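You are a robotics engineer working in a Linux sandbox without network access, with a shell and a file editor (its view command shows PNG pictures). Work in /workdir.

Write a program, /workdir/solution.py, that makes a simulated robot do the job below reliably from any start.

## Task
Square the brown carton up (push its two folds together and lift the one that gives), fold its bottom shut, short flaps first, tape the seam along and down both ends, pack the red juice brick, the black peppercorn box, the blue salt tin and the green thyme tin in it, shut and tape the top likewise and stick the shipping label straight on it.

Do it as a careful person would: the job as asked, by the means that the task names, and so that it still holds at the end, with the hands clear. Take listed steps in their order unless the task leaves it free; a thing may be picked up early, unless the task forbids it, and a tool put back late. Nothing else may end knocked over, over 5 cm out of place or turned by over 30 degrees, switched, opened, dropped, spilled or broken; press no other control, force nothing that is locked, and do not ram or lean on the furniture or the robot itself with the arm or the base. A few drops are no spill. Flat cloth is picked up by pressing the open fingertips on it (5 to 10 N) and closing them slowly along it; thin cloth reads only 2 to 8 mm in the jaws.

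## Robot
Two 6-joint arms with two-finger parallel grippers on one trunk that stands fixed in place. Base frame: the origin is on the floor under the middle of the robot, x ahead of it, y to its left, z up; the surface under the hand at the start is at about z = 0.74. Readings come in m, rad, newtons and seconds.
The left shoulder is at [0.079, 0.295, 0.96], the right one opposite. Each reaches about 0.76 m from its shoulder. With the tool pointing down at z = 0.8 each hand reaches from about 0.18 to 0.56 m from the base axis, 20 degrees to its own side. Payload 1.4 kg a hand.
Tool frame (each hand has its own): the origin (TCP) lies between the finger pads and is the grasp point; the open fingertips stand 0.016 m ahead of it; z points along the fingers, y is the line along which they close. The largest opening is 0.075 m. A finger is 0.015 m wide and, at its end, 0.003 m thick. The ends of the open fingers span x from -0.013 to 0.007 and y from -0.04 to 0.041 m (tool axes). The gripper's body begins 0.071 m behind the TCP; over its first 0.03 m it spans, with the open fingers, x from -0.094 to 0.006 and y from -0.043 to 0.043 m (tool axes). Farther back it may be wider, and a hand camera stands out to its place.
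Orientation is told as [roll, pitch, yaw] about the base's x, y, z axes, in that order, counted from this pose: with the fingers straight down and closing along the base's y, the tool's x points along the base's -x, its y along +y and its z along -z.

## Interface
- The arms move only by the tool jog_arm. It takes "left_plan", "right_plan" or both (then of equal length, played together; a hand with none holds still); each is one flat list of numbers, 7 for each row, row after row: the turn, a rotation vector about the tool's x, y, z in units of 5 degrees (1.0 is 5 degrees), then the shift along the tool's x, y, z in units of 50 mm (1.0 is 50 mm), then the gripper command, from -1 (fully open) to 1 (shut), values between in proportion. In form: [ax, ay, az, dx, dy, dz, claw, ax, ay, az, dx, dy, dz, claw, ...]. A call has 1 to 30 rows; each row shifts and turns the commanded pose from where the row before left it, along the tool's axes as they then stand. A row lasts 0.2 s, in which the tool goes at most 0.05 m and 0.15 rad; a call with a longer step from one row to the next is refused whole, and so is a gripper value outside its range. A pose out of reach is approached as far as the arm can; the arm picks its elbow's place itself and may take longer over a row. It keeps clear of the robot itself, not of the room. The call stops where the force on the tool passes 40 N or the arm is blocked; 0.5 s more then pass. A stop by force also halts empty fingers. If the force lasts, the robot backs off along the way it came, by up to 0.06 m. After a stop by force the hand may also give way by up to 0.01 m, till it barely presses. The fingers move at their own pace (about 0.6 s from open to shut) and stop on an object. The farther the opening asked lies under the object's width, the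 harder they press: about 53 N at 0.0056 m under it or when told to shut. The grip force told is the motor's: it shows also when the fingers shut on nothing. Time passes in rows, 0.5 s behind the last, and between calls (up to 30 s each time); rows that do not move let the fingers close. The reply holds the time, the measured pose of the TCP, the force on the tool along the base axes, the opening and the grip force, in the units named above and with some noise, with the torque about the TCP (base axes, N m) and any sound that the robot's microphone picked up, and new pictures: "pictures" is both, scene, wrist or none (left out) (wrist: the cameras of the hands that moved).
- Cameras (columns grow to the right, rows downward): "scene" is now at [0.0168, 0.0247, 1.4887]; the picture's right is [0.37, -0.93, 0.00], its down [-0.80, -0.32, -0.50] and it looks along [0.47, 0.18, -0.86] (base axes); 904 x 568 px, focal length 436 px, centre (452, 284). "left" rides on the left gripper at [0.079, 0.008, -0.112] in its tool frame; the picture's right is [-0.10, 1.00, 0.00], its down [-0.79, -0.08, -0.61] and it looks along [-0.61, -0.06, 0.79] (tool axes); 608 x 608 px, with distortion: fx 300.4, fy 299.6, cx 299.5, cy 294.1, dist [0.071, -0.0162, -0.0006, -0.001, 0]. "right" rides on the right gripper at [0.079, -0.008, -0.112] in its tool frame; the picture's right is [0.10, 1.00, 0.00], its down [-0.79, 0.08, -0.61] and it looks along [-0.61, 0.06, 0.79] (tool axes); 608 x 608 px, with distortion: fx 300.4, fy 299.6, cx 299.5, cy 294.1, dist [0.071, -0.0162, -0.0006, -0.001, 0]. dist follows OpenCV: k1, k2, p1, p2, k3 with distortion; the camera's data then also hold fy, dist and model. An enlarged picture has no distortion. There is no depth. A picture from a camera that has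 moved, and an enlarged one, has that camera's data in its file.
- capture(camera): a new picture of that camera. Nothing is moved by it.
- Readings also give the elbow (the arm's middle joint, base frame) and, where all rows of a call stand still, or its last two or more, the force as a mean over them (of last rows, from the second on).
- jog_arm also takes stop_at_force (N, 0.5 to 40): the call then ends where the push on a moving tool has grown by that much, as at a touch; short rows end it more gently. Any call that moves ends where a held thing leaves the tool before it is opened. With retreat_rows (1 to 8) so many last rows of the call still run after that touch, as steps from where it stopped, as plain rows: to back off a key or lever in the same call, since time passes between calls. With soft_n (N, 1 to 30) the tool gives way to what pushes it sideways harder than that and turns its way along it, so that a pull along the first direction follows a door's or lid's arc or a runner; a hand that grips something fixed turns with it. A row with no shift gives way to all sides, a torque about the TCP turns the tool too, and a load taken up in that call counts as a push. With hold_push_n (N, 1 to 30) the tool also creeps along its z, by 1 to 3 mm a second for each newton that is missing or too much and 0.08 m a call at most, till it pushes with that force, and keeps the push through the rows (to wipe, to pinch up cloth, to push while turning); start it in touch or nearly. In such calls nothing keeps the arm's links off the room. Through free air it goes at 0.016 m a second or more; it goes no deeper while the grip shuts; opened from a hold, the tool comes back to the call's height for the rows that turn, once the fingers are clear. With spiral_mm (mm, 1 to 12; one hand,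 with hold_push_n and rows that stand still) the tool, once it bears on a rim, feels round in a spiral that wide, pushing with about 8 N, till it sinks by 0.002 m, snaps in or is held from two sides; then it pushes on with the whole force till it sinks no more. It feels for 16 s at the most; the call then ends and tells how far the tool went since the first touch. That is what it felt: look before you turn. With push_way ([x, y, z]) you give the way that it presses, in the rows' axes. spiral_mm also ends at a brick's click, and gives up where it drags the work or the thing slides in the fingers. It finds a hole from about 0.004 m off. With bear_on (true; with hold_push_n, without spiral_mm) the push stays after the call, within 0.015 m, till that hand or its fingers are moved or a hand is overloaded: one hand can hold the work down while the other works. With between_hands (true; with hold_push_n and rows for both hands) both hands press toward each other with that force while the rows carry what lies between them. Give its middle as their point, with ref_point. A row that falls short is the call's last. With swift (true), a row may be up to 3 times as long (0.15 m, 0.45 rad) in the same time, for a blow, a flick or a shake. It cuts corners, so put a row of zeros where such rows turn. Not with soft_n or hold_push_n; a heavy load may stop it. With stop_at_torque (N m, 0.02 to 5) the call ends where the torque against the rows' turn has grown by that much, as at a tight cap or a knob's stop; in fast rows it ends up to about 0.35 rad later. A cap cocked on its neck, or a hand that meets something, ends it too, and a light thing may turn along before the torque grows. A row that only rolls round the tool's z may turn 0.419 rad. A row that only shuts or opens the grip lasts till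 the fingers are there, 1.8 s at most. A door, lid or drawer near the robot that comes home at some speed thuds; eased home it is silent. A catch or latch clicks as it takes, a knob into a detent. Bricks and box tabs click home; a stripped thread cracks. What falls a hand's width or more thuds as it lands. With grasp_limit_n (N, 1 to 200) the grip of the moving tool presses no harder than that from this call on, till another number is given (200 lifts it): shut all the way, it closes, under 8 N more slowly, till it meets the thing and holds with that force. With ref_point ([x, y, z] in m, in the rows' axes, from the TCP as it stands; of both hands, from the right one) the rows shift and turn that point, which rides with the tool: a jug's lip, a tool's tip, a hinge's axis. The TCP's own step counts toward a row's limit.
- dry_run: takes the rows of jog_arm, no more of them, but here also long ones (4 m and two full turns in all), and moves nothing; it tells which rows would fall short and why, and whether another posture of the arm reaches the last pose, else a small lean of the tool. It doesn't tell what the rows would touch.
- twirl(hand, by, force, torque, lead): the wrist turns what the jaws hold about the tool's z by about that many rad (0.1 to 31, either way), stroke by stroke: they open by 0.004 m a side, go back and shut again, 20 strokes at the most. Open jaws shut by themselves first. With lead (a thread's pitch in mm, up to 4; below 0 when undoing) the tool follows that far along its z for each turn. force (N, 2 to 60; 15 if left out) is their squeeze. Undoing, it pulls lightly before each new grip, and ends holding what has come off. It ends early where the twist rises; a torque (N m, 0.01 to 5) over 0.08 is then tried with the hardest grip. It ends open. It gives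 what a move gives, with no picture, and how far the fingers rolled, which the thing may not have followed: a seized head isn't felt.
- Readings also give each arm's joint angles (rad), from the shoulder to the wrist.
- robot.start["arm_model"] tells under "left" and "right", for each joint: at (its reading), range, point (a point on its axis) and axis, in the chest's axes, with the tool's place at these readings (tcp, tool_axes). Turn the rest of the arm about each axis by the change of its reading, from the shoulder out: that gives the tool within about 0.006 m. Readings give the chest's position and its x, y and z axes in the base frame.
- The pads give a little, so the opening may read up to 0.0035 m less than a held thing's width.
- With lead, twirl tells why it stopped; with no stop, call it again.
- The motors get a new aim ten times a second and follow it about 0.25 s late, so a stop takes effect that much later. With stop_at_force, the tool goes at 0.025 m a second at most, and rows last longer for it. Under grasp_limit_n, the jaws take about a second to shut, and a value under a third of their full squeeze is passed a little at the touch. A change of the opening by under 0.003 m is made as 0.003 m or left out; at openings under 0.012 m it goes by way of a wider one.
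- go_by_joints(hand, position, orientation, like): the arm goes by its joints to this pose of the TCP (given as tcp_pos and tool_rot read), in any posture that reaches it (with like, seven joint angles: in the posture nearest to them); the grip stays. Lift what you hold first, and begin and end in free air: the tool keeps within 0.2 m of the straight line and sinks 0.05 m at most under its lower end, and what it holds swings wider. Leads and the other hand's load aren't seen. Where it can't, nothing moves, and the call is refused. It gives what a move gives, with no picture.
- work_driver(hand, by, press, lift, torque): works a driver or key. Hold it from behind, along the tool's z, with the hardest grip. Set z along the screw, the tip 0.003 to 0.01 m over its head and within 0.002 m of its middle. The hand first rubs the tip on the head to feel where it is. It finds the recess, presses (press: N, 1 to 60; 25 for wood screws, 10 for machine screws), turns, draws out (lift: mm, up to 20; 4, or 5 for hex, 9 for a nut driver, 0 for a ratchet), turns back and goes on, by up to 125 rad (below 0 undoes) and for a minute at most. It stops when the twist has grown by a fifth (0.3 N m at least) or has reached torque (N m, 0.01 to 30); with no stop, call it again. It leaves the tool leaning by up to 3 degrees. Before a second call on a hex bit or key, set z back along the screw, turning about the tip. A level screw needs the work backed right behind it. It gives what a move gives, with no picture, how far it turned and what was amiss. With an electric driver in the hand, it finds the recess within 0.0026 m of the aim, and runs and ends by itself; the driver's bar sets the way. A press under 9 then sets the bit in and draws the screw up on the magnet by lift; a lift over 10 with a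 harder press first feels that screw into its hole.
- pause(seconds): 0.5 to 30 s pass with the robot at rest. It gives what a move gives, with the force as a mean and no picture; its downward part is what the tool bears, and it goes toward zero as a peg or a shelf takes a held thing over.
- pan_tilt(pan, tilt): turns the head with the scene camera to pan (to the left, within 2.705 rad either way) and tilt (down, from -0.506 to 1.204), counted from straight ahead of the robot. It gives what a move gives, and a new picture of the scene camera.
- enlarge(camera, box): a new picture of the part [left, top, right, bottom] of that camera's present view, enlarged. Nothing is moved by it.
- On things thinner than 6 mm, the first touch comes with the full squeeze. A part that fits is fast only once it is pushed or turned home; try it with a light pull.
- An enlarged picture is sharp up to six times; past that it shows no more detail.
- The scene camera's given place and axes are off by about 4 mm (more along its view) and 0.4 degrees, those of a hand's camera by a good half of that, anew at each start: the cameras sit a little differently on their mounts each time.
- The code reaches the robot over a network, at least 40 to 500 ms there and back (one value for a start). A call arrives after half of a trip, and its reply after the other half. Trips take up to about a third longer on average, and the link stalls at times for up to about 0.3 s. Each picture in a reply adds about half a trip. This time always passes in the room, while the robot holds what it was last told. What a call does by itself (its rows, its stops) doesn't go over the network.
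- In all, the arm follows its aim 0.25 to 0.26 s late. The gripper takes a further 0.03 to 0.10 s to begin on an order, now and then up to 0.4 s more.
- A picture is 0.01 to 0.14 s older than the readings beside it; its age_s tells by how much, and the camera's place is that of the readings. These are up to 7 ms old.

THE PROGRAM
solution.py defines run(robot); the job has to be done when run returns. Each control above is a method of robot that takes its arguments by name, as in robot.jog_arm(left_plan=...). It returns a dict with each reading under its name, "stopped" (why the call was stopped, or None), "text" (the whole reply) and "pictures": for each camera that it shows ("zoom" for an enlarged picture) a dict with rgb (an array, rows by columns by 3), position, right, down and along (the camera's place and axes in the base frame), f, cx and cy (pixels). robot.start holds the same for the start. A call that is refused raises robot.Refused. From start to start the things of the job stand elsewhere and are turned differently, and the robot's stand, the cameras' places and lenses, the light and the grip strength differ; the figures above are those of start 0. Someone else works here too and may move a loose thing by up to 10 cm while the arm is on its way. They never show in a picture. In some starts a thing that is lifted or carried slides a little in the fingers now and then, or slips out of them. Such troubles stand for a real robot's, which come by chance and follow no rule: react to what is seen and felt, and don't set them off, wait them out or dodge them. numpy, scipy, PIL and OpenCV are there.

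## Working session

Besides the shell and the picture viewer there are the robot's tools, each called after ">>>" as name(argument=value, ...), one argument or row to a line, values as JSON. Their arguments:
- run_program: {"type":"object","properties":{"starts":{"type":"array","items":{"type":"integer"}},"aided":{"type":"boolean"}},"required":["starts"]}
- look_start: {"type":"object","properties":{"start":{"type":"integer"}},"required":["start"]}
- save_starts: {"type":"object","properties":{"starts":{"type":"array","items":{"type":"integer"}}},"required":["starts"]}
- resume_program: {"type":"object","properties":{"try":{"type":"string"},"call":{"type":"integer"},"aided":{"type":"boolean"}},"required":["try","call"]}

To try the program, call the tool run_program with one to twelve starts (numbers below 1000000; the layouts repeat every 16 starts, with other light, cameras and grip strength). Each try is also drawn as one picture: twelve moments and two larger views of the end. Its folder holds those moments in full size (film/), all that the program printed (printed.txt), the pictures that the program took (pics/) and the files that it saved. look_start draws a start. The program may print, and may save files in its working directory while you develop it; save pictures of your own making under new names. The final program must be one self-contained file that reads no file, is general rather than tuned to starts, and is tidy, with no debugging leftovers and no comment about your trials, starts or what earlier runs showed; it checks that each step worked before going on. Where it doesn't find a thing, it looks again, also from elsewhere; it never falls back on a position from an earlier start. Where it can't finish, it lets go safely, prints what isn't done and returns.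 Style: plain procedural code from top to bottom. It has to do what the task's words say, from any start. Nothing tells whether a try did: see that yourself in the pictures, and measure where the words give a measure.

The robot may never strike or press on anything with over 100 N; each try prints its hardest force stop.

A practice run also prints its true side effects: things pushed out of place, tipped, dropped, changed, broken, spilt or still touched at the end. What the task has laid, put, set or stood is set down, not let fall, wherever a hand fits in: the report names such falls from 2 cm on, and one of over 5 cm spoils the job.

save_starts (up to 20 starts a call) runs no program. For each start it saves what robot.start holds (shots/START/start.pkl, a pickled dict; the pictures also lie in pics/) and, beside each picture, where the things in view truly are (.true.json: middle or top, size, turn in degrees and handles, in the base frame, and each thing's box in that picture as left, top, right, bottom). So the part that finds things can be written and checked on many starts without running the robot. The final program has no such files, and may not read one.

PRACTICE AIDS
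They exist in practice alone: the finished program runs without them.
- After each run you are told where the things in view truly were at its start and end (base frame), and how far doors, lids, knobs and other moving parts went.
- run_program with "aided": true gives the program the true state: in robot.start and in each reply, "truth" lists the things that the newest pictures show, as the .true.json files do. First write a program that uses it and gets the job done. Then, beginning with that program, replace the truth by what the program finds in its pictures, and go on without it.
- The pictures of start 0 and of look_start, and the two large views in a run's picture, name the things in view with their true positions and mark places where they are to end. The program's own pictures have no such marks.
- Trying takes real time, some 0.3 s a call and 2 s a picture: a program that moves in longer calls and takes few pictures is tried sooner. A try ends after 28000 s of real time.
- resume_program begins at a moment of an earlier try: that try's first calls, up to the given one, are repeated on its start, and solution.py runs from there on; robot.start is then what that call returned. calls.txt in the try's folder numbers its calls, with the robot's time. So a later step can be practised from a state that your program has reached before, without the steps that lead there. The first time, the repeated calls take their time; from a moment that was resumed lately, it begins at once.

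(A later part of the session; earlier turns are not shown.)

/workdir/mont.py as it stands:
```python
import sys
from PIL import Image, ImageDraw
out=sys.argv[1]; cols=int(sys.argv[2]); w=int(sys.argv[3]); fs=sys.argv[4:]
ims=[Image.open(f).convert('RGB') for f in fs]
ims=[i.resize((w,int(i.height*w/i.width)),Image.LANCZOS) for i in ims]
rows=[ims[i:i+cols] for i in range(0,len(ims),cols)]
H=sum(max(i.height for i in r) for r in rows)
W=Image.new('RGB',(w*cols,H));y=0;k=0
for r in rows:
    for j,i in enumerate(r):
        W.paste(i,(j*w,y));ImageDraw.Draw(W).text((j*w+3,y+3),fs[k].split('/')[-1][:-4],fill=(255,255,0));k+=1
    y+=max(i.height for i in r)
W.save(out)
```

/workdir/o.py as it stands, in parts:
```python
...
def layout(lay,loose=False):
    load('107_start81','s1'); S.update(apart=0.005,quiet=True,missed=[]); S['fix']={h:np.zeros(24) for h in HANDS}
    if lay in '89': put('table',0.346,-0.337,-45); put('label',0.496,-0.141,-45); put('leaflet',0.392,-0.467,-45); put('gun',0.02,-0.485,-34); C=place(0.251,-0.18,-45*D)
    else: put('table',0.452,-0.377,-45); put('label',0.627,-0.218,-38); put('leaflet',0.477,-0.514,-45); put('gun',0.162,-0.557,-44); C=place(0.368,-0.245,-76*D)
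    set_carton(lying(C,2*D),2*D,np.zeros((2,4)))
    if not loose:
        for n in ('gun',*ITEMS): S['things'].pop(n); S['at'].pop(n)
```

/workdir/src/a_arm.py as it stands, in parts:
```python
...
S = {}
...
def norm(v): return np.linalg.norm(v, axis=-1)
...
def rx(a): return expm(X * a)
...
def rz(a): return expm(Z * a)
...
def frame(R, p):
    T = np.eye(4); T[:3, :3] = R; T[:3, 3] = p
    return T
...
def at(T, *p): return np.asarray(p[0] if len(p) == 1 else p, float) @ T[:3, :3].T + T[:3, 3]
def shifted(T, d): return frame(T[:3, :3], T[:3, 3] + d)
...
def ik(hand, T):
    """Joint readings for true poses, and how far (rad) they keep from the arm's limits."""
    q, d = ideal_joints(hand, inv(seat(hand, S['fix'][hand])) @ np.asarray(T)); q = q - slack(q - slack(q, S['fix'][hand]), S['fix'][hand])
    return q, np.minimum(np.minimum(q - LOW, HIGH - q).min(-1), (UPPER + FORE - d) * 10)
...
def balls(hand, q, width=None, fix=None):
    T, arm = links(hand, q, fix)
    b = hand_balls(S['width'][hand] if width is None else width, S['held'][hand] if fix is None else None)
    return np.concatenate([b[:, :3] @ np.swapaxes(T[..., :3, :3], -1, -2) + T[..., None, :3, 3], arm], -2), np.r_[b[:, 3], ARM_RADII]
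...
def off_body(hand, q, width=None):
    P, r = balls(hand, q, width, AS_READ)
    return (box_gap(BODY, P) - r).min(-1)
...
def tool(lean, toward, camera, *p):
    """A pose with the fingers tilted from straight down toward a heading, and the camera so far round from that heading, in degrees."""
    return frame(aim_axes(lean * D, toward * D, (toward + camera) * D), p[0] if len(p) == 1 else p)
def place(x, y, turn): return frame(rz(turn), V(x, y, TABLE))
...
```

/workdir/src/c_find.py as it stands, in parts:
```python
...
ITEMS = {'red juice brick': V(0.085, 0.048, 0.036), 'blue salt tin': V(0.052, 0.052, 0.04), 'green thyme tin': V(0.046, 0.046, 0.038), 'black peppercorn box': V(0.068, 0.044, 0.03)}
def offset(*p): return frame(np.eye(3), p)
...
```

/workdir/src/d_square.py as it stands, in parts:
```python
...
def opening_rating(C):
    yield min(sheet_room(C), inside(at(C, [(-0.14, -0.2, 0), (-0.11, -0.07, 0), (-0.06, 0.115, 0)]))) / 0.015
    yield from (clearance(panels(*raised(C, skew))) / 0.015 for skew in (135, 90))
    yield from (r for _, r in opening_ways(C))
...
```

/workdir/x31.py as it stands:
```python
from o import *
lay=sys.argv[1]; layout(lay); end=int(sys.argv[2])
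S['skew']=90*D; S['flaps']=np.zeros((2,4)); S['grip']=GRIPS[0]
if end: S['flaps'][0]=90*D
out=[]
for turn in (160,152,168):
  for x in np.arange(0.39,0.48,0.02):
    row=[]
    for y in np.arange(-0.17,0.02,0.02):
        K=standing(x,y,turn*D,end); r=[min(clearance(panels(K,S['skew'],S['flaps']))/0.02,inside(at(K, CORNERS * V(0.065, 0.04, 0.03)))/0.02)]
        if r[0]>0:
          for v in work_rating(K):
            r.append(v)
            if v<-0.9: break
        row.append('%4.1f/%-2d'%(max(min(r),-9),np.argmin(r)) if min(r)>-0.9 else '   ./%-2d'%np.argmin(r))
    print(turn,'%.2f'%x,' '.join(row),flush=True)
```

View /workdir/runs/111_start82/film.png

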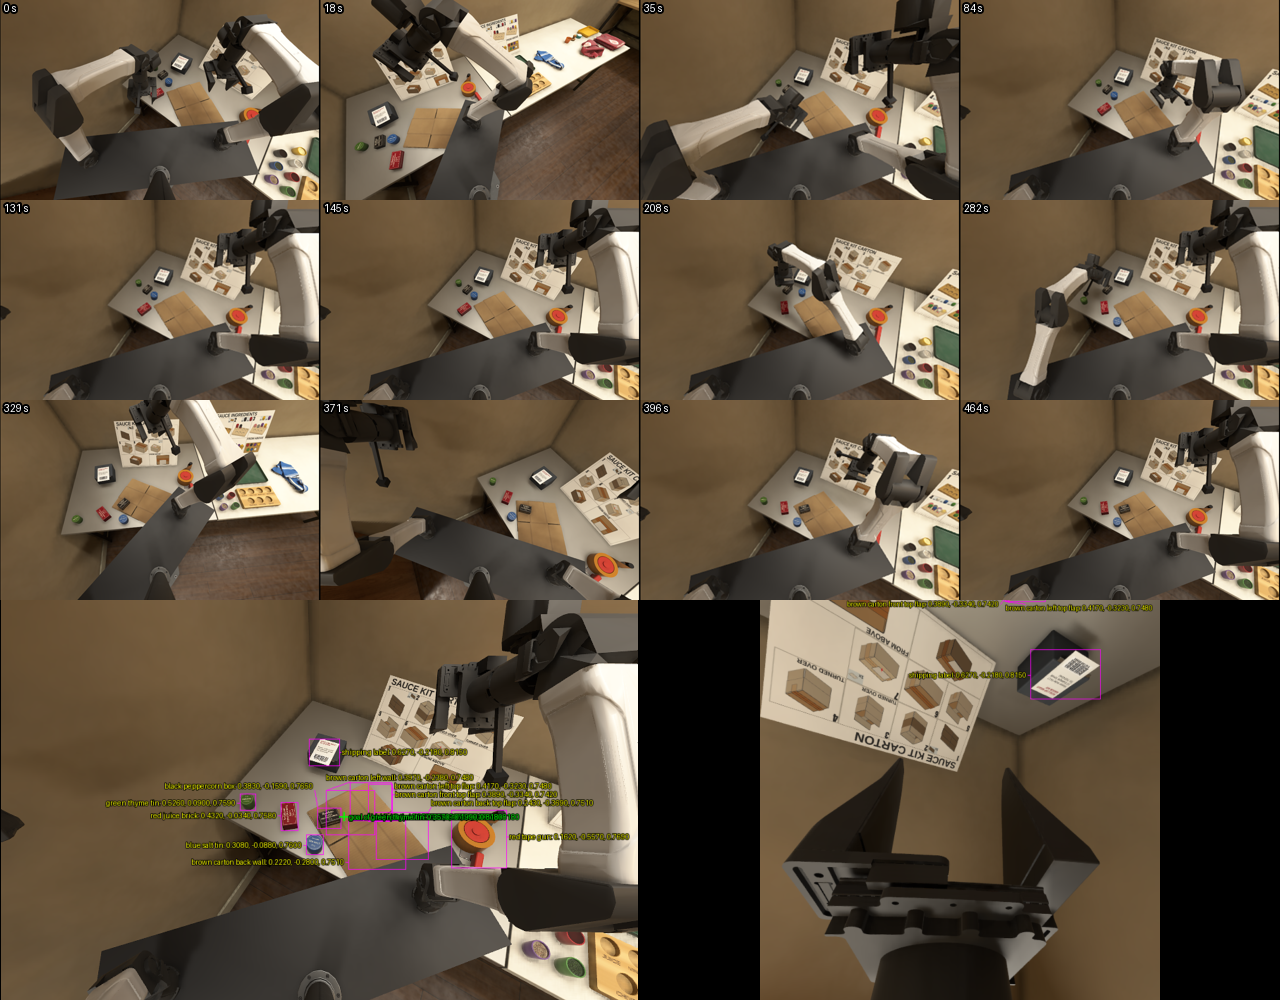

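View /workdir/runs/111_start89/film.png

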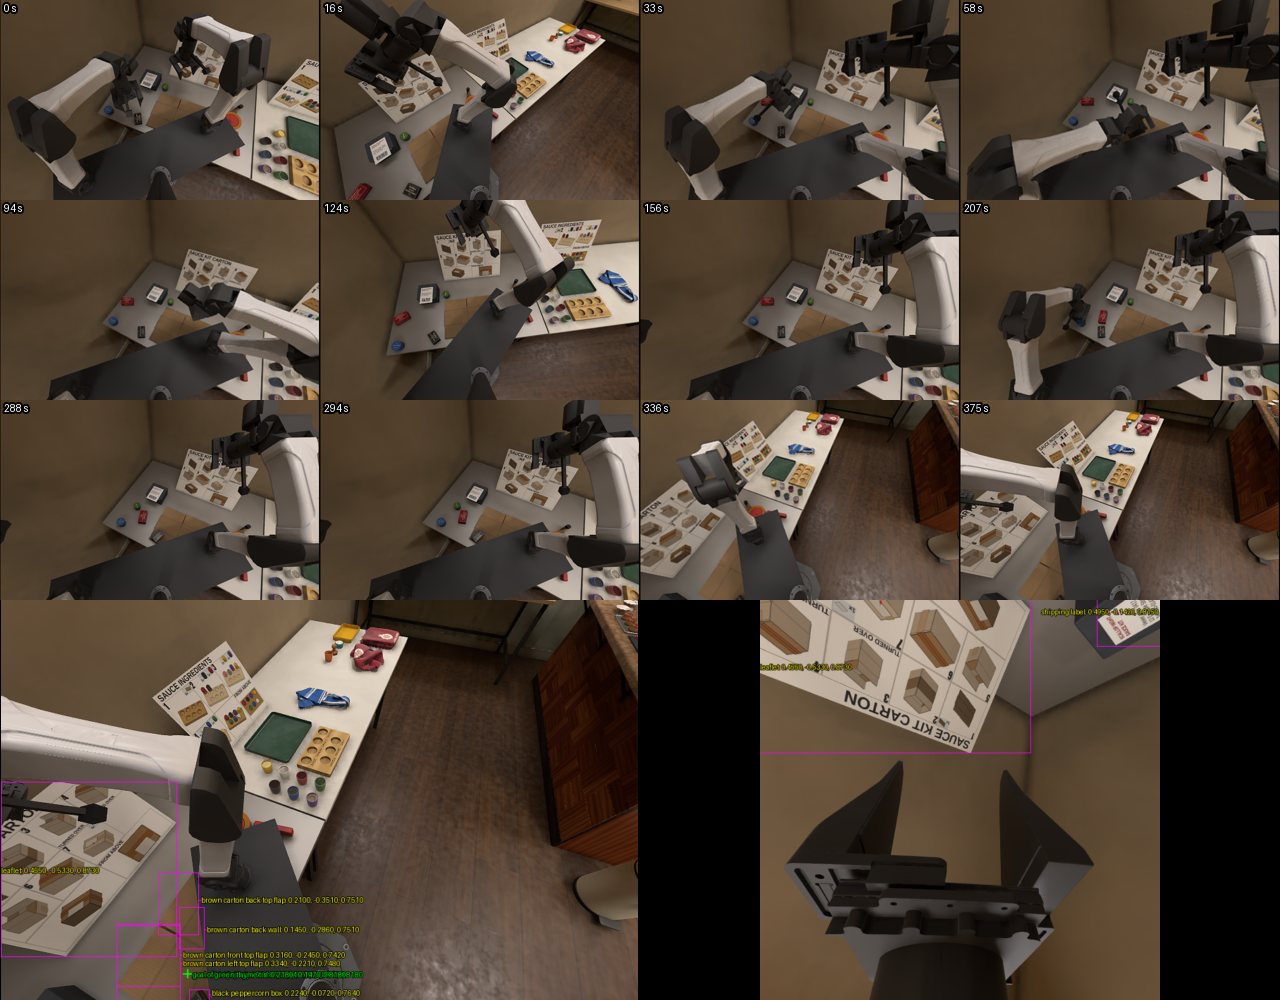

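```bash
cd /workdir; for s in 82 88 89; do echo "== $s"; grep -v '^#' runs/111_start$s/log.txt | grep -E 'hunt|at |calibrated|head|item|shove|TROUBLE|BEGIN' | cut -c1-130 | head -42; done
```

```text
== 82
BEGIN finding the things 0 0
  hunt carton 0.8
  at carton  [ 0.378 -0.245  0.74 ] -77 err [10  0 -2] -0.8
head 0.94 [-0.36 -0.12 -0.08] [0.5 4.1 0.7]
  hunt table 0.77
  at table  [ 0.45 -0.37  0.74] -45
  hunt leaflet 0.44
  at leaflet  [ 0.567 -0.581  0.74 ] -46
  hunt label 1.0
  at label  [ 0.626 -0.216  0.815] -38 err [-1  2  0] -0.2
  at carton 0.63 [ 0.367 -0.245  0.74 ] -76 err [-1  0 -2] -0.5
calibrated left 150 0.76 [ 0.2  1.1 -0.9  0.9 -0.3  2.9] [ 0.   -0.08  0.06 -0.05 -0.05  0.  ] [-0.  -1.4  0.1] [-1. -3. -4.]
  at carton 0.63 [ 0.367 -0.245  0.74 ] -76 err [-1  0 -2] -0.5
  at carton 0.63 [ 0.367 -0.245  0.74 ] -76 err [-1  0 -2] -0.5
calibrated right 367 0.75 [-0.2  0.2  0.7  1.4 -0.2 -0.3] [ 0.    0.05 -0.16  0.04  0.07  0.  ] [ 0.1 -1.1 -0.1] [10.  3. -4.]
  at carton 0.63 [ 0.367 -0.245  0.74 ] -76 err [-1  0 -2] -0.5
  hunt gun 0.93
  at gun  [ 0.165 -0.555  0.769] -43 err [3 2 0] 0.6
  hunt red juice brick 0.83
  at red  [ 0.42  -0.029  0.758] 115 err [-1  2  0] 0.5
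  hunt blue salt tin 0.76
  at blue  [ 0.503 -0.12   0.76 ] -78 err [-1  1  0] 0
  hunt green thyme tin 0.77
  at green  [ 0.652 -0.038  0.759] -16 err [-1  0  0] 0
  hunt black peppercorn box 0.95
  at black  [ 0.574 -0.088  0.755] 127 err [-2  1  0] 1.1
BEGIN making room 92 141
STEP carry_item 92 141
  at red 0.87 [ 0.42  -0.03   0.758] 115 err [-1  1  0] 0.2
  item red juice brick left [ 0.42 -0.03] [ 0.431 -0.034] (8, 0.5, 0)
  at red 0.89 [ 0.42  -0.03   0.758] 115 err [-1  1  0] 0.3
  at red 0.98 [ 0.432 -0.034  0.758] 173 err [0 0 0] 0.4
STEP carry_item 111 176
  at blue 0.76 [ 0.503 -0.12   0.76 ] 3 err [-1  1  0] 0
  item blue salt tin left [ 0.503 -0.12 ] [ 0.307 -0.087] (32, 0.5, 0)
  at blue 0.76 [ 0.502 -0.12   0.76 ] 32 err [-2  1  0] 0
TROUBLE the blue salt tin is not in the hand
  at blue 0.00 [ 0.502 -0.12   0.76 ] 0 err [-13  63   0] 0
  at blue 0.00 [ 0.502 -0.12   0.76 ] 0 err [-13  63   0] 0
  hunt blue salt tin 0.77
  at blue  [ 0.514 -0.182  0.76 ] -12 err [-1  1  0] 0
  at blue 0.79 [ 0.514 -0.182  0.76 ] -24 err [-1  1  0] 0
== 88
BEGIN finding the things 0 0
  hunt carton 0.99
  at carton  [ 0.253 -0.18   0.74 ] -45 err [ 2  0 -2] -0.0
head 0.98 [ 0.1   0.21 -0.16] [-0.8  3.   6.4]
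  hunt table 0.82
  at table  [ 0.345 -0.338  0.74 ] -45
  hunt leaflet 0.78
  at leaflet  [ 0.393 -0.469  0.74 ] -45
  hunt label 1.0
  at label  [ 0.497 -0.142  0.815] -45 err [2 0 0] 0.2
  at carton 0.62 [ 0.252 -0.182  0.74 ] -45 err [ 1 -2 -2] 0.1
calibrated left 103 0.73 [-0.1 -0.4 -0.8  1.1  1.9  0.5] [ 0.   -0.11  0.15  0.03  0.06  0.  ] [-0.2 -0.1 -0. ] [ 2. -0. -7.]
  at carton 0.63 [ 0.252 -0.182  0.74 ] -45 err [ 1 -2 -2] 0.1
  at carton 0.63 [ 0.252 -0.182  0.74 ] -45 err [ 1 -2 -2] 0.1
calibrated right 147 0.82 [ 0.4 -0.1 -0.9  1.1 -1.7  2. ] [ 0.   -0.06 -0.03 -0.02  0.08  0.  ] [-0.2 -0.8  0.1] [ 1.  1. -5.]
  at carton 0.62 [ 0.252 -0.182  0.74 ] -45 err [ 1 -2 -2] 0.1
  hunt gun 0
  hunt gun 0.22
  hunt gun 0
  hunt gun 0
  hunt gun 0
  hunt gun 0
  hunt gun 0.68
  hunt gun 0.23
  hunt gun 0
  hunt gun 0.28
  hunt gun 0
TROUBLE the gun is not to be seen
== 89
BEGIN finding the things 0 0
  hunt carton 1.0
  at carton  [ 0.25  -0.184  0.74 ] -45 err [-1 -4 -2] 0.1
head 0.98 [ 0.27 -0.1  -0.04] [-1.8  2.8  1.2]
  hunt table 0.81
  at table  [ 0.344 -0.336  0.74 ] -45
  hunt leaflet 0.79
  at leaflet  [ 0.392 -0.467  0.74 ] -45 err [ -63   66 -133] 90.2
  hunt label 1.0
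  at label  [ 0.495 -0.141  0.815] -45 err [0 1 0] 0.3
  at carton 0.61 [ 0.251 -0.181  0.74 ] -45 err [ 0 -1 -2] 0.1
calibrated left 101 0.77 [ 0.3  0.5 -0.3  1.6 -1.6  0.3] [ 0.   -0.1   0.06  0.02  0.14  0.  ] [-0.2 -0.4  0.1] [ 8.  5. -3.]
  at carton 0.61 [ 0.251 -0.181  0.74 ] -45 err [ 0 -1 -2] 0.1
  at carton 0.60 [ 0.251 -0.181  0.74 ] -45 err [ 0 -1 -2] 0.1
calibrated right 146 0.85 [ 0.3  0.1  0.1 -0.8 -0.8 -2.2] [ 0.   -0.03  0.03  0.02  0.14  0.  ] [-0.1 -1.2  0.1] [-3.  3. -1.]
  at carton 0.61 [ 0.251 -0.181  0.74 ] -45 err [ 0 -1 -2] 0.1
  hunt gun 0.26
  hunt gun 0
  hunt gun 0
  hunt gun 0.27
  hunt gun 0
  hunt gun 0.25
  hunt gun 0.86
  at gun  [ 0.018 -0.484  0.769] -33 err [2 0 0] 1.5
  hunt red juice brick 0.99
  at red  [0.529 0.055 0.758] 75 err [-1 -1  0] 0.8
  hunt blue salt tin 0.81
  at blue  [0.407 0.167 0.76 ] -50 err [-1  0  0] 0
  hunt green thyme tin 0.79
  at green  [ 0.43  -0.234  0.759] -74 err [-1  0  0] 0
  hunt black peppercorn box 0.97
  at black  [0.284 0.013 0.755] -13 err [-1  0  0] 0.1
BEGIN making room 104 154
STEP carry_item 104 154
  at red 0.98 [0.529 0.055 0.758] 75 err [-1 -1  0] 0.8
  item red juice brick right [0.529 0.055] [ 0.379 -0.018] (28, -1, -14)
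  at red 0.70 [0.527 0.057 0.758] 73 err [-3  1  0] -0.6
  at red 0.86 [ 0.377 -0.02   0.758] -24 err [-1 -1  0] 0.4
STEP carry_item 123 186
  at blue 0.81 [0.407 0.167 0.76 ] 11 err [-1  0  0] 0
  item blue salt tin left [0.407 0.167] [0.379 0.123] (0, 0.5, 0)
  at blue 0.65 [0.407 0.171 0.76 ] -28 err [-1  4  0] 0
```

```bash
cd /workdir && cat > x33.py <<'E'
from o import *
lay=sys.argv[1]; layout(lay); S['things'].pop('label'); t=time.time()
print('y',np.arange(-0.125,0.06,0.025))
for turn in (-16,-8,0,8,16):
  for x in np.arange(0.42,0.51,0.02):
    row=[]
    for y in np.arange(-0.125,0.06,0.025):
        r=[]
        for v in opening_rating(place(x,y,turn*D)):
            r.append(v)
            if v<-1: break
        row.append('%4.1f/%-2d'%(max(min(r),-9),np.argmin(r)) if min(r)>-1 else '   ./%-2d'%np.argmin(r))
    print('%3d'%turn,'%.2f'%x,' '.join(row),flush=True)
print(time.time()-t)
E
sed -e "s/layout(lay); end/layout(lay); S['things'].pop('label'); end/" -e "s/np.arange(-0.17,0.02,0.02)/np.arange(-0.13,0.04,0.02)/" x31.py > x34.py
(python x33.py 8 > x33.out &) ; time python x34.py 8 0; cat x33.out
```

```text
160 0.39    ./1   0.5/1   0.7/3   0.7/4   0.7/1   0.1/1   0.0/1   0.0/1   0.0/1 
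160 0.41    ./2   0.4/4   0.7/3   0.7/3   0.7/3   0.7/3   0.7/5   0.7/5   0.6/8 
160 0.43    ./2     ./2   0.3/3   0.6/3   0.7/3   0.7/3   0.5/3   0.6/8  -0.6/8 
160 0.45    ./2     ./2     ./3     ./3   0.1/3   0.3/3   0.3/3  -0.6/8     ./8 
160 0.47    ./1     ./2     ./2     ./3     ./3     ./3  -0.9/3     ./6     ./6 
152 0.39    ./3   0.2/3   0.2/1  -0.1/1  -0.1/1  -0.1/1  -0.1/1  -0.0/1     ./8 
152 0.41    ./3     ./3     ./3   0.2/3   0.3/3   0.4/3   0.0/8     ./8     ./8 
152 0.43    ./2     ./3     ./3     ./3  -0.2/3   0.0/8     ./8     ./8     ./8 
152 0.45    ./2     ./2     ./3     ./3     ./3     ./8     ./8     ./8     ./8 
152 0.47    ./2     ./2     ./2     ./3     ./3     ./3     ./8     ./8     ./3 
168 0.39    ./1   0.0/12 -0.1/4   0.2/4   0.6/4   0.7/5  -0.1/12  0.2/12  0.4/12
168 0.41    ./2     ./2  -0.1/4   0.0/4   0.5/4   0.7/5   0.7/5  -0.8/12 -0.8/12
168 0.43    ./1     ./2  -0.3/4  -0.1/4   0.3/4   0.4/5  -0.3/5  -0.3/5  -0.8/12
168 0.45    ./1     ./1     ./1     ./1     ./1     ./1     ./1     ./1     ./1 
168 0.47    ./1     ./1     ./1     ./1     ./1     ./1     ./1     ./1     ./1 
y [-0.125 -0.1   -0.075 -0.05  -0.025 -0.     0.025  0.05 ]
-16 0.42    ./3     ./3     ./3     ./1     ./1     ./1     ./1     ./1 
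-16 0.44    ./3     ./3     ./1     ./1     ./1     ./1     ./1     ./0 
-16 0.46    ./3     ./1     ./1     ./1     ./1     ./1     ./0     ./0 
-16 0.48    ./6     ./1     ./1     ./1     ./1     ./1     ./0     ./0 
-16 0.50    ./1     ./1     ./1     ./1     ./1     ./0     ./0     ./0 
 -8 0.42    ./3     ./3     ./3     ./1     ./1     ./1     ./1     ./1 
 -8 0.44    ./3     ./3     ./1     ./1     ./1     ./1     ./1     ./0 
 -8 0.46 -0.2/3     ./1     ./1     ./1     ./1     ./1     ./0     ./0 
 -8 0.48 -0.9/1     ./1     ./1     ./1     ./1     ./0     ./0     ./0 
 -8 0.50    ./1     ./1     ./1     ./1     ./0     ./0     ./0     ./0 
  0 0.42    ./3     ./3     ./3     ./1     ./1     ./1     ./1     ./0 
  0 0.44 -0.1/0  -0.0/0  -1.0/1     ./1     ./1     ./1     ./1     ./0 
  0 0.46 -0.0/0  -0.7/1     ./1     ./1     ./1     ./1     ./0     ./0 
  0 0.48 -0.5/1     ./1     ./1     ./1     ./1     ./0     ./0     ./0 
  0 0.50    ./1     ./1     ./1     ./1     ./0     ./0     ./0     ./0 
  8 0.42 -0.6/5  -0.3/5  -0.3/5  -0.5/1     ./1     ./1     ./1     ./0 
  8 0.44 -0.0/0  -0.0/0  -0.3/1     ./1     ./1     ./1     ./1     ./0 
  8 0.46 -0.0/0  -0.1/1     ./1     ./1     ./1     ./1     ./0     ./0 
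  8 0.48 -0.0/0     ./1     ./1     ./1     ./1     ./0     ./0     ./0 
  8 0.50    ./4     ./1     ./1     ./1     ./0     ./0     ./0     ./0 
 16 0.42    ./5  -0.0/0   0.5/5   0.4/1  -0.7/1     ./1     ./1     ./1 
 16 0.44 -0.4/5  -0.0/0   0.4/0  -0.5/1     ./1     ./1     ./1     ./0 
 16 0.46 -0.4/5  -0.0/0  -0.3/1     ./1     ./1     ./1     ./0     ./0 
 16 0.48    ./5  -0.0/0     ./1     ./1     ./1     ./0     ./0     ./0 
 16 0.50    ./4  -1.0/1     ./1     ./1     ./0     ./0     ./0     ./0 
4.785102605819702
real	1m15.897s
user	1m12.935s
sys	0m2.747s
```

```bash
cd /workdir && time python x34.py 8 1; sed -n '/^def tipping_ways/,$p' src/f_fold.py
```

```text
160 0.39    ./2  -0.9/9  -0.9/9     ./13    ./13    ./13    ./13    ./9     ./9 
160 0.41    ./2     ./2  -0.3/2  -0.3/2  -0.3/2  -0.3/2  -0.3/2  -0.3/2  -0.3/2 
160 0.43    ./2     ./2   0.5/2   0.7/5   0.6/1   0.4/1   0.1/1  -0.2/1  -0.6/9 
160 0.45    ./2   0.1/2   0.6/2   0.6/1   0.4/1   0.1/1  -0.2/1  -0.6/9     ./9 
160 0.47    ./2   0.1/4   0.5/5   0.4/1   0.1/1  -0.2/1  -0.6/9     ./9     ./1 
152 0.39 -0.5/2  -0.5/2  -0.5/2  -0.5/2  -0.5/2  -0.5/2  -0.5/2  -0.5/2     ./9 
152 0.41 -0.5/2  -0.5/2  -0.5/2  -0.5/2  -0.5/2  -0.5/2  -0.5/2     ./9     ./9 
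152 0.43  0.2/4   0.5/2   0.5/2   0.5/2   0.5/2   0.0/9     ./9     ./9     ./9 
152 0.45    ./4     ./4   0.3/4   0.7/4  -0.1/9     ./9     ./9     ./9     ./9 
152 0.47    ./4     ./4     ./4  -0.9/4     ./9     ./9     ./9     ./9     ./1 
168 0.39    ./2     ./2     ./2     ./2     ./9     ./9     ./9     ./9     ./9 
168 0.41    ./2     ./2     ./2     ./2  -0.6/9     ./9     ./9     ./9     ./9 
168 0.43    ./2     ./2     ./2     ./2  -0.3/13 -0.4/13 -0.4/13 -0.5/13    ./13
168 0.45    ./2     ./2     ./2     ./2   0.1/5   0.0/1  -0.3/1  -0.5/1     ./2 
168 0.47    ./2     ./2     ./2  -0.1/5  -0.1/13 -0.3/1  -0.5/1     ./2     ./1 
def tipping_ways(spot):
    """The carton's way to this place, and on over its far end; and each hand's best clasp for that."""
    K = S['K']; ahead = np.sign(K[0, 0]); square = frame(rz(heading(spot[:3, 0]) - heading(ahead * K[:3, 0])) @ K[:3, :3], V(*spot[:2, 3], K[2, 3]))
    path, room = carton_path(square, resting(square @ frame(ry(-ahead * 90 * D), 0 * Z), S['skew'], S['flaps'])); yield path[-1], room
    for hand, side in zip(HANDS, np.sign(K[1, 1]) * V(1, -1)):
        def way(toward):
            T = clasp(side, toward, -0.03 * ahead); back = shifted(T, side * 0.03 * Y); W = [G @ T for G in path]
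            return [frame(W[0][:3, :3], at(K, p[:3, 3])) for p in (back, T)] + W + [path[-1] @ back]
        yield pick(hand, np.eye(4), ways(way, range(0, 360, 10)), 0.012, width=0.04, skip=['arm', 'carton'])
def tip_over():
    """Take the carton between both hands by its long walls, and lay it on its far end."""
    places = list(itertools.product(np.arange(0.37, 0.52, 0.03), (0, 0.02, -0.02), V(0, 3, -3, 6, -6) * D))
    spot, rating = make_room(lambda T: (r for _, r in tipping_ways(T)), [place(*p) for p in places], [norm(V(x - 0.43, y)) + abs(t) / 2 for x, y, t in places])
    (goal, _), (L, _), (R, _) = best(*tipping_ways(spot))
    P('  tip', np.round(spot[:2, 3], 3), rating)  # dev
    def hold(k, force, speed=0.08):
        F = force * unit((L[k] - R[k])[:3, 3]); play({'left': bear('left', L[k], -F), 'right': bear('right', R[k], F)}, speed)
        loc(np.eye(4), k)  # dev
    travel('left', L[0], 0.04); travel('right', R[0], 0.04)
    for hand, W in zip(HANDS, (L, R)): servo(hand, between(W[0], W[1], 0.5))
    hold(1, 5, 0.03); hold(2, 6, 0.04); hold(2, 9)
    if abs(norm(tip('left') - tip('right')) - WIDTH - 2 * BOARD) > 0.015: raise Failed('the carton is not between the hands')
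    for k in range(3, len(L) - 1): hold(k, 9)
    hold(-2, 0, 0.03); play({'left': bear('left', L[-1]), 'right': bear('right', R[-1])}, 0.06)
    set_carton(goal, S['skew'], S['flaps'])
real	1m52.763s
user	1m45.397s
sys	0m7.515s
```

```bash
cd /workdir && cat > x35.py <<'E'
from o import *
layout('8',True); G=S['at']['gun']; out=[]
for n in ITEMS: S['things'].pop(n)
print(S['fix']['right'][:3])
for lean,cam,x,roll,tw in itertools.product((-28,-20,-12,0,15,28),(0,180),(-0.04,-0.05,-0.06,-0.07),(0,-10,-20,-30,10),(0,15,-15)):
    g=offset(x,-0.017,0)@frame(rz(tw*D)@rx(roll*D),0*Z)@tool(lean,0,cam,0,0,0)@offset(0,0,0.018)
    P_=np.array([G@shifted(g,z*Z) for z in (0.08,0.04,0)]); q,m=ik('right',P_)
    if m.min()<0: continue
    b=off_body('right',q,0.04).min(); B,r=balls('right',q[-1],0.04)
    c=at(G,0.0345,0.0075,0); roll_gap=(np.maximum(norm((B-c)[:,:2])-0.054,B[:,2]-c[2]-0.024)-r).min()
    out.append((round(min(b,roll_gap+0.005),4),round(b,4),round(roll_gap,4),round(m.min(),2),lean,cam,x,roll,tw))
out.sort(reverse=True)
for o in out[:14]: print(*o)
print()
for o in [o for o in out if o[7]==0][:6]: print(*o)
print()
for o in [o for o in out if abs(o[7])==10][:6]: print(*o)
E
python x35.py; ls runs/111_start88/pics | head -80 | tr '\n' ' '
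```

```text
[0. 0. 0.]
-0.0008 -0.0008 -0.0042 0.56 0 180 -0.04 10 15
-0.003 -0.003 -0.0073 0.56 -12 180 -0.05 10 15
-0.0034 -0.0034 -0.0033 0.6 -12 180 -0.05 10 0
-0.0036 0.0016 -0.0086 0.59 -12 180 -0.04 10 0
-0.0046 0.0074 -0.0096 0.56 -20 180 -0.04 10 0
-0.0046 0.0018 -0.0096 0.57 -20 180 -0.05 10 0
-0.0046 0.0011 -0.0096 0.52 -20 180 -0.05 10 -15
-0.0046 -0.0022 -0.0096 0.53 -20 180 -0.06 10 -15
-0.0046 -0.0038 -0.0096 0.59 -20 180 -0.06 10 0
-0.0052 -0.0052 -0.0088 0.62 -20 180 -0.07 0 -15
-0.0064 -0.0064 -0.0015 0.54 0 180 -0.05 10 15
-0.0067 -0.0067 -0.0076 0.43 -12 180 -0.04 0 15
-0.0068 -0.0068 -0.0071 0.54 -20 180 -0.07 10 -15
-0.0077 0.0026 -0.0127 0.58 -12 180 -0.04 10 15

-0.0052 -0.0052 -0.0088 0.62 -20 180 -0.07 0 -15
-0.0067 -0.0067 -0.0076 0.43 -12 180 -0.04 0 15
-0.009 0.0006 -0.014 0.58 -20 180 -0.04 0 0
-0.009 -0.0019 -0.014 0.56 -20 180 -0.05 0 0
-0.009 -0.0022 -0.014 0.63 -20 180 -0.04 0 -15
-0.009 -0.0026 -0.014 0.64 -20 180 -0.05 0 -15

-0.0008 -0.0008 -0.0042 0.56 0 180 -0.04 10 15
-0.003 -0.003 -0.0073 0.56 -12 180 -0.05 10 15
-0.0034 -0.0034 -0.0033 0.6 -12 180 -0.05 10 0
-0.0036 0.0016 -0.0086 0.59 -12 180 -0.04 10 0
-0.0046 0.0074 -0.0096 0.56 -20 180 -0.04 10 0
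-0.0046 0.0018 -0.0096 0.57 -20 180 -0.05 10 0
000_left.json 000_left.png 000_right.json 000_right.png 000_scene.json 000_scene.png 003_scene.json 003_scene.png 004_scene.json 004_scene.png 005_scene.json 005_scene.png 006_scene.json 006_scene.png 007_zoom.json 007_zoom.png 008_scene.json 008_scene.png 009_zoom.json 009_zoom.png 010_scene.json 010_scene.png 011_zoom.json 011_zoom.png 012_scene.json 012_scene.png 013_zoom.json 013_zoom.png 014_scene.json 014_scene.png 015_scene.json 015_scene.png 016_scene.json 016_scene.png 017_scene.json 017_scene.png 018_zoom.json 018_zoom.png 021_left.json 021_left.png 023_left.json 023_left.png 025_left.json 025_left.png 028_left.json 028_left.png 030_left.json 030_left.png 032_left.json 032_left.png 035_left.json 035_left.png 037_left.json 037_left.png 039_left.json 039_left.png 042_left.json 042_left.png 045_left.json 045_left.png 047_left.json 047_left.png 049_left.json 049_left.png 052_left.json 052_left.png 055_zoom.json 055_zoom.png 056_zoom.json 056_zoom.png 059_right.json 059_right.png 061_right.json 061_right.png 064_right.json 064_right.png 066_right.json 066_right.png 069_right.json 069_right.png 
```

```bash
cd /workdir && ls runs/111_start88/pics/*.png | sed 's/.*\///' | tail -24 | tr '\n' ' '; python mont.py m.png 4 400 $(ls runs/111_start88/pics/*_right.png | tail -7) $(ls runs/111_start89/pics/1[01]*_right.png | head -3) runs/111_start88/pics/016_scene.png runs/111_start88/pics/015_scene.png
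```

```text
079_right.png 081_right.png 083_right.png 086_right.png 088_right.png 091_right.png 094_zoom.png 095_scene.png 096_zoom.png 097_zoom.png 098_zoom.png 099_scene.png 100_scene.png 101_scene.png 102_zoom.png 104_zoom.png 105_zoom.png 107_right.png 111_right.png 115_left.png 119_right.png 122_right.png 126_right.png 130_right.png 
```

View /workdir/m.png

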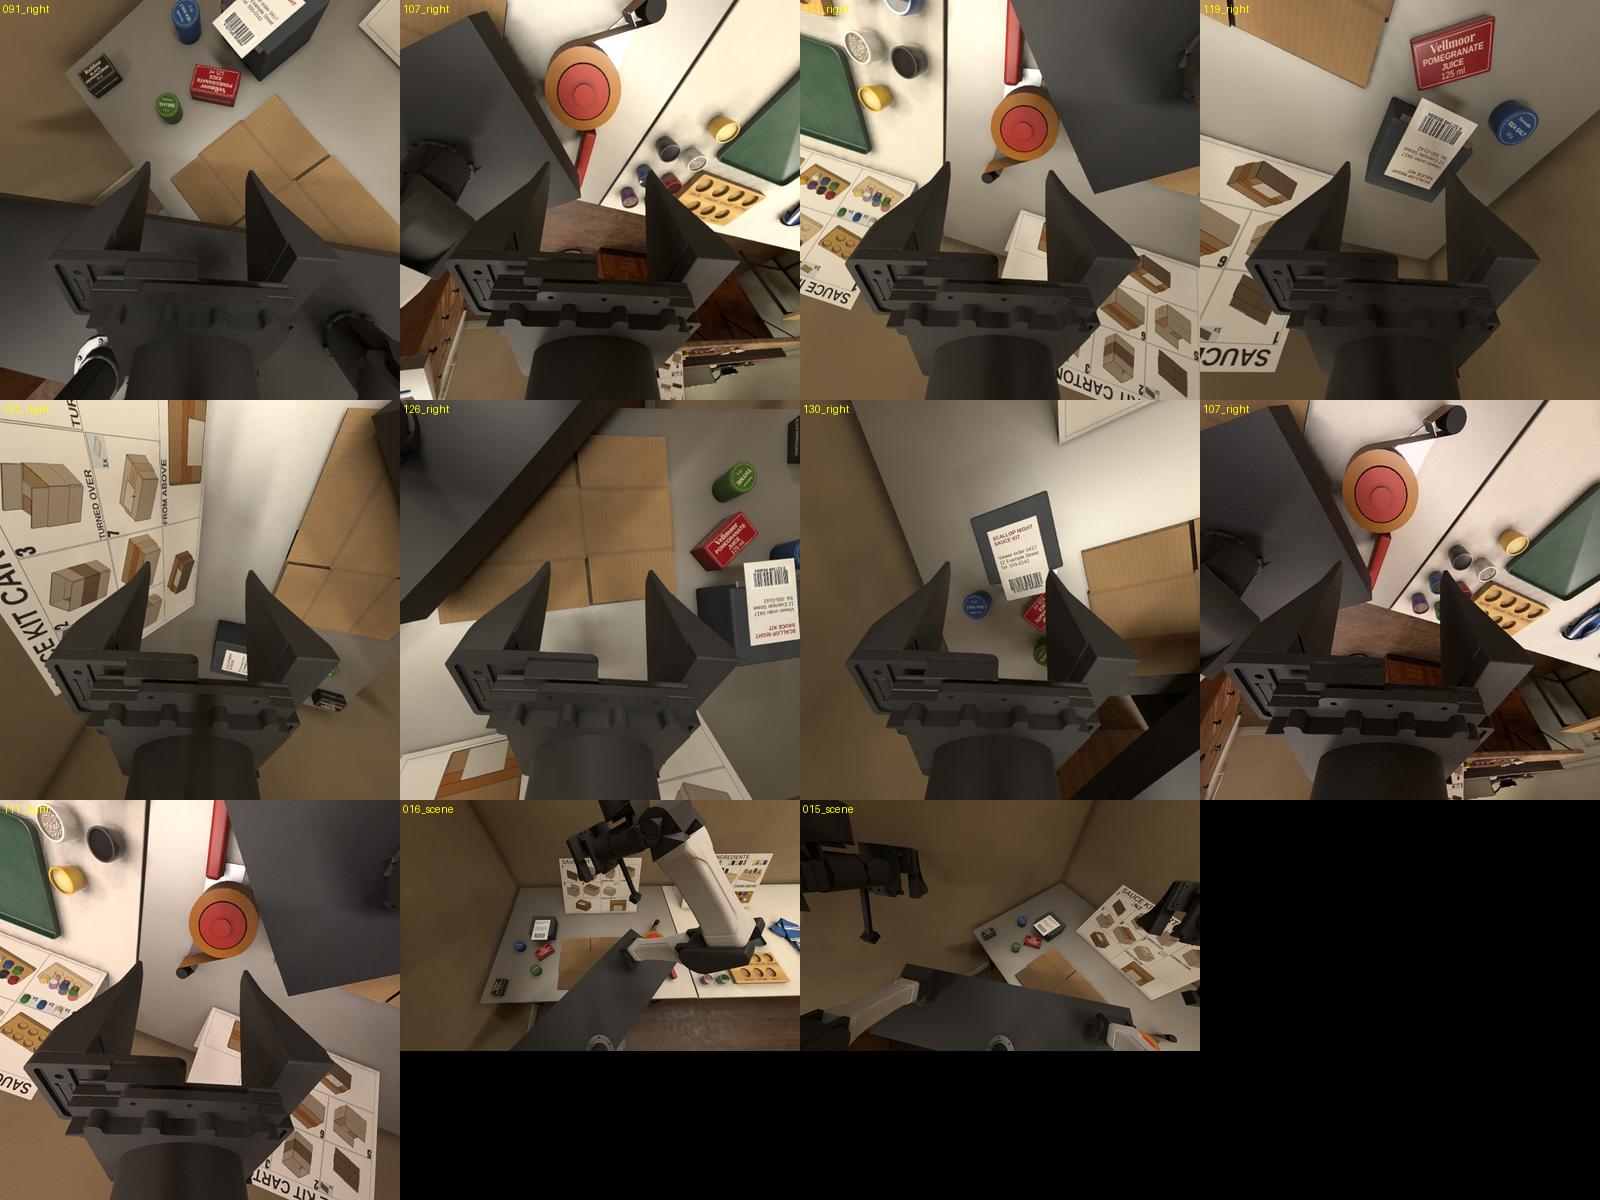

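```bash
cd /workdir && cat src/b_see.py
```

```text
# ---- pictures
CYLINDER = np.array([level(a * D) + z * Z for a in range(0, 360, 20) for z in (-1, 1)])
HUES = {'white': V(0, 0, 0.2), 'bright': V(0.4, 0.4, 0.2), 'grey': V(-0.9, 0, 1.2), 'red': V(0.18, -0.24, 0), 'green': V(-0.16, 0.38, -0.32), 'blue': V(-0.36, 0, 0.28), 'tape': V(1.05, -0.95, 0)}
def solids(boxes, form=CORNERS): return [(T, form * half) for T, half in boxes]
def camera_frame(p): return frame(Rotation.from_matrix(np.column_stack([p['right'], p['down'], p['along']])).as_matrix(), p['position'])
def picture(p):
    """A picture freed of distortion, with its camera's frame and matrix."""
    M = np.array([[p['f'], 0, p['cx']], [0, p.get('fy', p['f']), p['cy']], [0, 0, 1]]); rgb = np.asarray(p['rgb'], np.uint8)
    if 'dist' in p: rgb = cv2.undistort(rgb, M, np.array(p['dist'], float))
    return {'rgb': rgb.astype(np.float32), 'T': camera_frame(p), 'M': M, 'hidden': np.zeros(rgb.shape[:2], np.uint8)}
def pixel(pic, P, T=None):
    p = at(inv(pic['T'] if T is None else T), P) @ pic['M'].T
    return p[..., :2] / np.maximum(p[..., 2:], 1e-3)
def sample(image, uv, border=0):
    uv = np.asarray(np.clip(uv, -1e4, 1e4), np.float32); flat = uv.reshape(len(uv), -1, 2)
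    return cv2.remap(image, flat[..., 0], flat[..., 1], cv2.INTER_LINEAR, borderValue=border).reshape(uv.shape[:-1] + image.shape[2:])
def paint(pic, bodies):
    """The mask of what these convex bodies cover."""
    mask = np.zeros(pic['hidden'].shape, np.uint8)
    for T, points in bodies:
        P = at(T, points); P = P[at(inv(pic['T']), P)[:, 2] > 0.01]
        if len(P): cv2.fillConvexPoly(mask, cv2.convexHull(np.clip(pixel(pic, P) * 8, -1e5, 1e5).astype(np.int32)), 1, shift=3)
    return mask
def hide(pic, P, r):
    """Mark what these balls hide."""
    for c, radius in zip(at(inv(pic['T']), P), r):
        if c[2] < 0.3 * norm(c) or norm(c) < 1.05 * radius: continue
        rim = (c + CYLINDER[::2, :2] @ axes(c, Y)[:, :2].T * radius / np.sqrt(1 - radius ** 2 / dot(c, c))) @ pic['M'].T
        if rim[:, 2].min() > 0.002: cv2.fillConvexPoly(pic['hidden'], (rim[:, :2] / rim[:, 2:]).astype(np.int32), 1)
def view(camera, p):
    """A picture with its camera's corrected place, and what the robot itself hides in it."""
    pic = picture(p); pic['told'] = pic['T']
    if camera == 'scene': pic['T'] = pic['T'] @ nudge(S['head'])
    else:
        pic['q'] = joints(camera); pic['T'] = pose(camera) @ inv(reading(camera)) @ pic['T'] @ nudge(S['fix'][camera][18:])
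        pic['hidden'][max(0, int(p['cy'] + 0.42 * p['f'])):] = 1
    for hand in HANDS:
        P, r = balls(hand, joints(hand), opening(hand)); n = 2 * len(FINGER) if hand == camera else None
        hide(pic, P[:n], r[:n] + (0.003 if hand == camera else 0.008))
        if hand != camera: hide(pic, BASE[hand] + np.outer((-0.04, 0.02, 0.08), Z), [0.055] * 3)
    for T, half in S['things']['plate']: pic['hidden'] |= paint(pic, [(T, GRID * (half + 0.004) + z * half * Z) for z in (-1, 1)])
    pic['hidden'][:5] = pic['hidden'][-5:] = pic['hidden'][:, :5] = pic['hidden'][:, -5:] = 1
    return pic
def look(camera): return view(camera, call('capture', camera=camera)['pictures'][camera])
def turn_head(pan, tilt=1.0):
    pic = view('scene', call('pan_tilt', pan=pan, tilt=tilt)['pictures']['scene']); S['eye'] = {k: pic[k] for k in ('T', 'M')}
    return pic
def close_up(point, half):
    """A picture from the head, enlarged to this many metres round the point."""
    size = V(*S['size']); r = half * S['eye']['M'][0, 0] / norm(point - S['eye']['T'][:3, 3])
    if (np.abs(pixel(S['eye'], point) - size / 2) + r > size / 2).any(): turn_head(heading(point))
    r = size * min(r / size[1], 0.5)
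    u = np.clip(pixel(S['eye'], point), r, size - r)
    return view('scene', call('enlarge', camera='scene', box=[int(a) for a in np.r_[u - r, u + r]])['pictures']['zoom'])
def tone(pic, name):
    """How strongly each pixel shows this colour; the print on the items is filled in."""
    if name not in pic:
        c = cv2.GaussianBlur(pic['rgb'], (0, 0), 0.8) + 10; size = int(0.006 * pic['M'][0, 0] / (pic['T'][2, 3] - TABLE)) * 2 + 1
        image = np.float32(-0.2 * np.log(c.max(-1)) if name == 'black' else c @ V(1, 0, -1) / c.sum(-1) if name == 'brown' else np.log(c) @ HUES[name])
        pic[name] = image if name in ('brown', 'white', 'bright', 'grey', 'tape') else cv2.morphologyEx(image, cv2.MORPH_CLOSE, cv2.getStructuringElement(cv2.MORPH_ELLIPSE, (size, size)))
    return pic[name]
def outline(pic, bodies, step=4):
    """Points on the bodies' common outline: whose they are, where on it, the outward direction in the picture, and their pixels."""
    whose, local, normal, uv = [], [], [], []
    for k, (T, points) in enumerate(bodies):
        c = pixel(pic, at(T, points)); ring = cv2.convexHull(c.astype(np.float32), returnPoints=False)[:, 0]
        for i, j in zip(ring, np.roll(ring, -1)):
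            n = min(int(norm(c[j] - c[i]) / step + 0.5), 150)
            if not n: continue
            p = points[i] + (points[j] - points[i]) * ((np.arange(n) + 0.5) / n)[:, None]
            whose += [k] * n; local.append(p); uv.append(pixel(pic, at(T, p))); normal += [unit((c[j] - c[i])[::-1] * (1, -1))] * n
    if not whose: return np.zeros(0, int), np.zeros((0, 3)), np.zeros((0, 2)), np.zeros((0, 2))
    whose, local, normal, uv = np.array(whose), np.vstack(local), np.array(normal), np.vstack(uv)
    mask = paint(pic, bodies); rim = cv2.findContours(cv2.morphologyEx(mask, cv2.MORPH_CLOSE, np.ones((7, 7))), cv2.RETR_EXTERNAL, cv2.CHAIN_APPROX_SIMPLE)[0]
    mask = cv2.drawContours(mask, rim, -1, 1, cv2.FILLED).astype(np.float32)
    free = (sample(mask, uv + 2 * normal) + sample(mask, uv + 6 * normal) < 0.3) & (sample(mask, uv - 4 * normal) > 0.5)
    return whose[free], local[free], normal[free], uv[free]
def edges(pic, image, uv, normal, reach):
    """Where, along each normal, the image steps down; by how much; and whether that line is in plain view."""
    w = max(2, reach // 4); t = np.arange(-reach - w, reach + w + 1.0)
    lines = uv[:, None] + t[:, None] * normal[:, None]
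    run = np.cumsum(sample(image, lines), 1)
    fall = (2 * run[:, w:-w] - run[:, :-2 * w] - run[:, 2 * w:]) / w
    i = (fall * np.exp(-0.3 * (t[w:-w] / reach) ** 2))[:, 1:-1].argmax(1) + 1; k = np.arange(len(uv))
    a, b, c = fall[k, i - 1], fall[k, i], fall[k, i + 1]
    off = t[w + i] + 0.5 + np.clip(0.5 * (a - c) / np.minimum(a - 2 * b + c, -1e-6), -1, 1)
    return off, b, sample(pic['hidden'].astype(np.float32), lines, 1).max(1) < 0.5
def solve(misfit, x, spread, scale, times=3):
    """Robust least squares with a pull toward zero; spread is each unknown's likely size."""
    for _ in range(times):
        r = misfit(x); J = np.column_stack([misfit(x + 1e-3 * s * e) - r for s, e in zip(spread, np.eye(len(x)))]) / 1e-3
        w = 1 / (1 + (r / scale) ** 2) ** 2 / scale ** 2
        x = x - spread * np.linalg.solve(J.T @ (J * w[:, None]) + np.eye(len(x)), J.T @ (w * r) + x / spread)
    return x
def fit_outline(pics, colour, shape, x, spread, reaches, camera=lambda x, pic: pic['T'], part=0.85):
    """Fit the unknowns x so that the outline of the bodies shape(x) lies on the edges of this colour; gives the share of it that does."""
    for reach in reaches:
        seen, strength, bodies, count, whole = [], [], shape(x), 0, 0
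        for pic in pics:
            moved = dict(pic, T=camera(x, pic)); whose, local, normal, uv = outline(moved, bodies)
            if not len(uv): continue
            off, fall, clear = edges(pic, tone(pic, colour), uv, normal, reach); ok = clear & (fall > 0.03); count += clear.sum(); whole = max(whole, len(uv))
            seen.append((pic, whose[ok], local[ok], normal[ok], dot(uv[ok], normal[ok]) + off[ok])); strength += list(np.minimum(fall[ok] / 0.07, 1))
        if count < 12: return x, 0
        def misfit(x):
            T = np.array([b[0] for b in shape(x)])
            return np.concatenate([dot(pixel(pic, (T[k, :3, :3] @ p[..., None])[..., 0] + T[k, :3, 3], camera(x, pic)), n) - goal for pic, k, p, n, goal in seen])
        x = solve(misfit, x, spread, reach / 2.5)
    return x, dot(np.abs(misfit(x)) < reach / 2, strength) / max(count, part * whole)
def slid(T, x):
    """A frame turned about the upright through its origin by x[2], and shifted by x[0] and x[1]."""
    return frame(rz(x[2]) @ T[:3, :3], T[:3, 3] + V(x[0], x[1], 0))
def scan(pics, colour, plates, spots, turns, margin):
    """The few frames, at these spots and turns, in which this colour best steps down across the rims of these plates."""
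    rim = GRID[np.abs(GRID).max(1) > 0.99]; rim = np.vstack([rim, rim * np.where(np.abs(rim) < 1, 0.6, 1)])
    inner, outer = [np.vstack([at(T, rim * np.maximum(half + m, half / 4)) for T, half in plates]) for m in (-margin, margin)]
    score, seen = np.zeros((2, len(turns), len(spots)))
    for pic in pics:
        image = np.where(pic['hidden'], np.nan, cv2.GaussianBlur(tone(pic, colour), (0, 0), 1.5)).astype(np.float32)
        for k, turn in enumerate(turns):
            a, b = [sample(image, pixel(pic, spots[:, None] + P @ rz(turn).T), np.nan) for P in (inner, outer)]
            score[k] += np.nan_to_num(np.clip(a - b, -0.05, 0.3)).sum(1); seen[k] += np.isfinite(a - b).sum(1)
    best = []; score /= np.sqrt(seen + 1)
    for _ in range(3):
        k, i = np.unravel_index(score.argmax(), score.shape); best.append(frame(rz(turns[k]), spots[i])); score[:, norm(spots - spots[i]) < 5 * margin] = -1
    return best
def refine(pics, colour, bodies, T, slack, part=0.85):
    """The frame near T in which the outline of these bodies fits the pictures, and the share of it that does."""
    pixels = max(pic['M'][0, 0] / norm(pic['T'][:3, 3] - T[:3, 3]) for pic in pics); size = max(norm(at(B, points)).max() for B, points in bodies)
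    x, share = fit_outline(pics, colour, lambda x: [(slid(T, x) @ B, points) for B, points in bodies], np.zeros(3), V(slack, slack, slack / size) * 2, np.geomspace(max(slack * pixels, 6), max(0.004 * pixels, 4), 4).astype(int), part=part)
    return slid(T, x), share
def spread_over(T, half, step):
    """Points that cover this level rectangle."""
    return at(T, np.array(list(itertools.product(np.arange(-half[0], half[0], step), np.arange(-half[1], half[1], step), [0]))))
```

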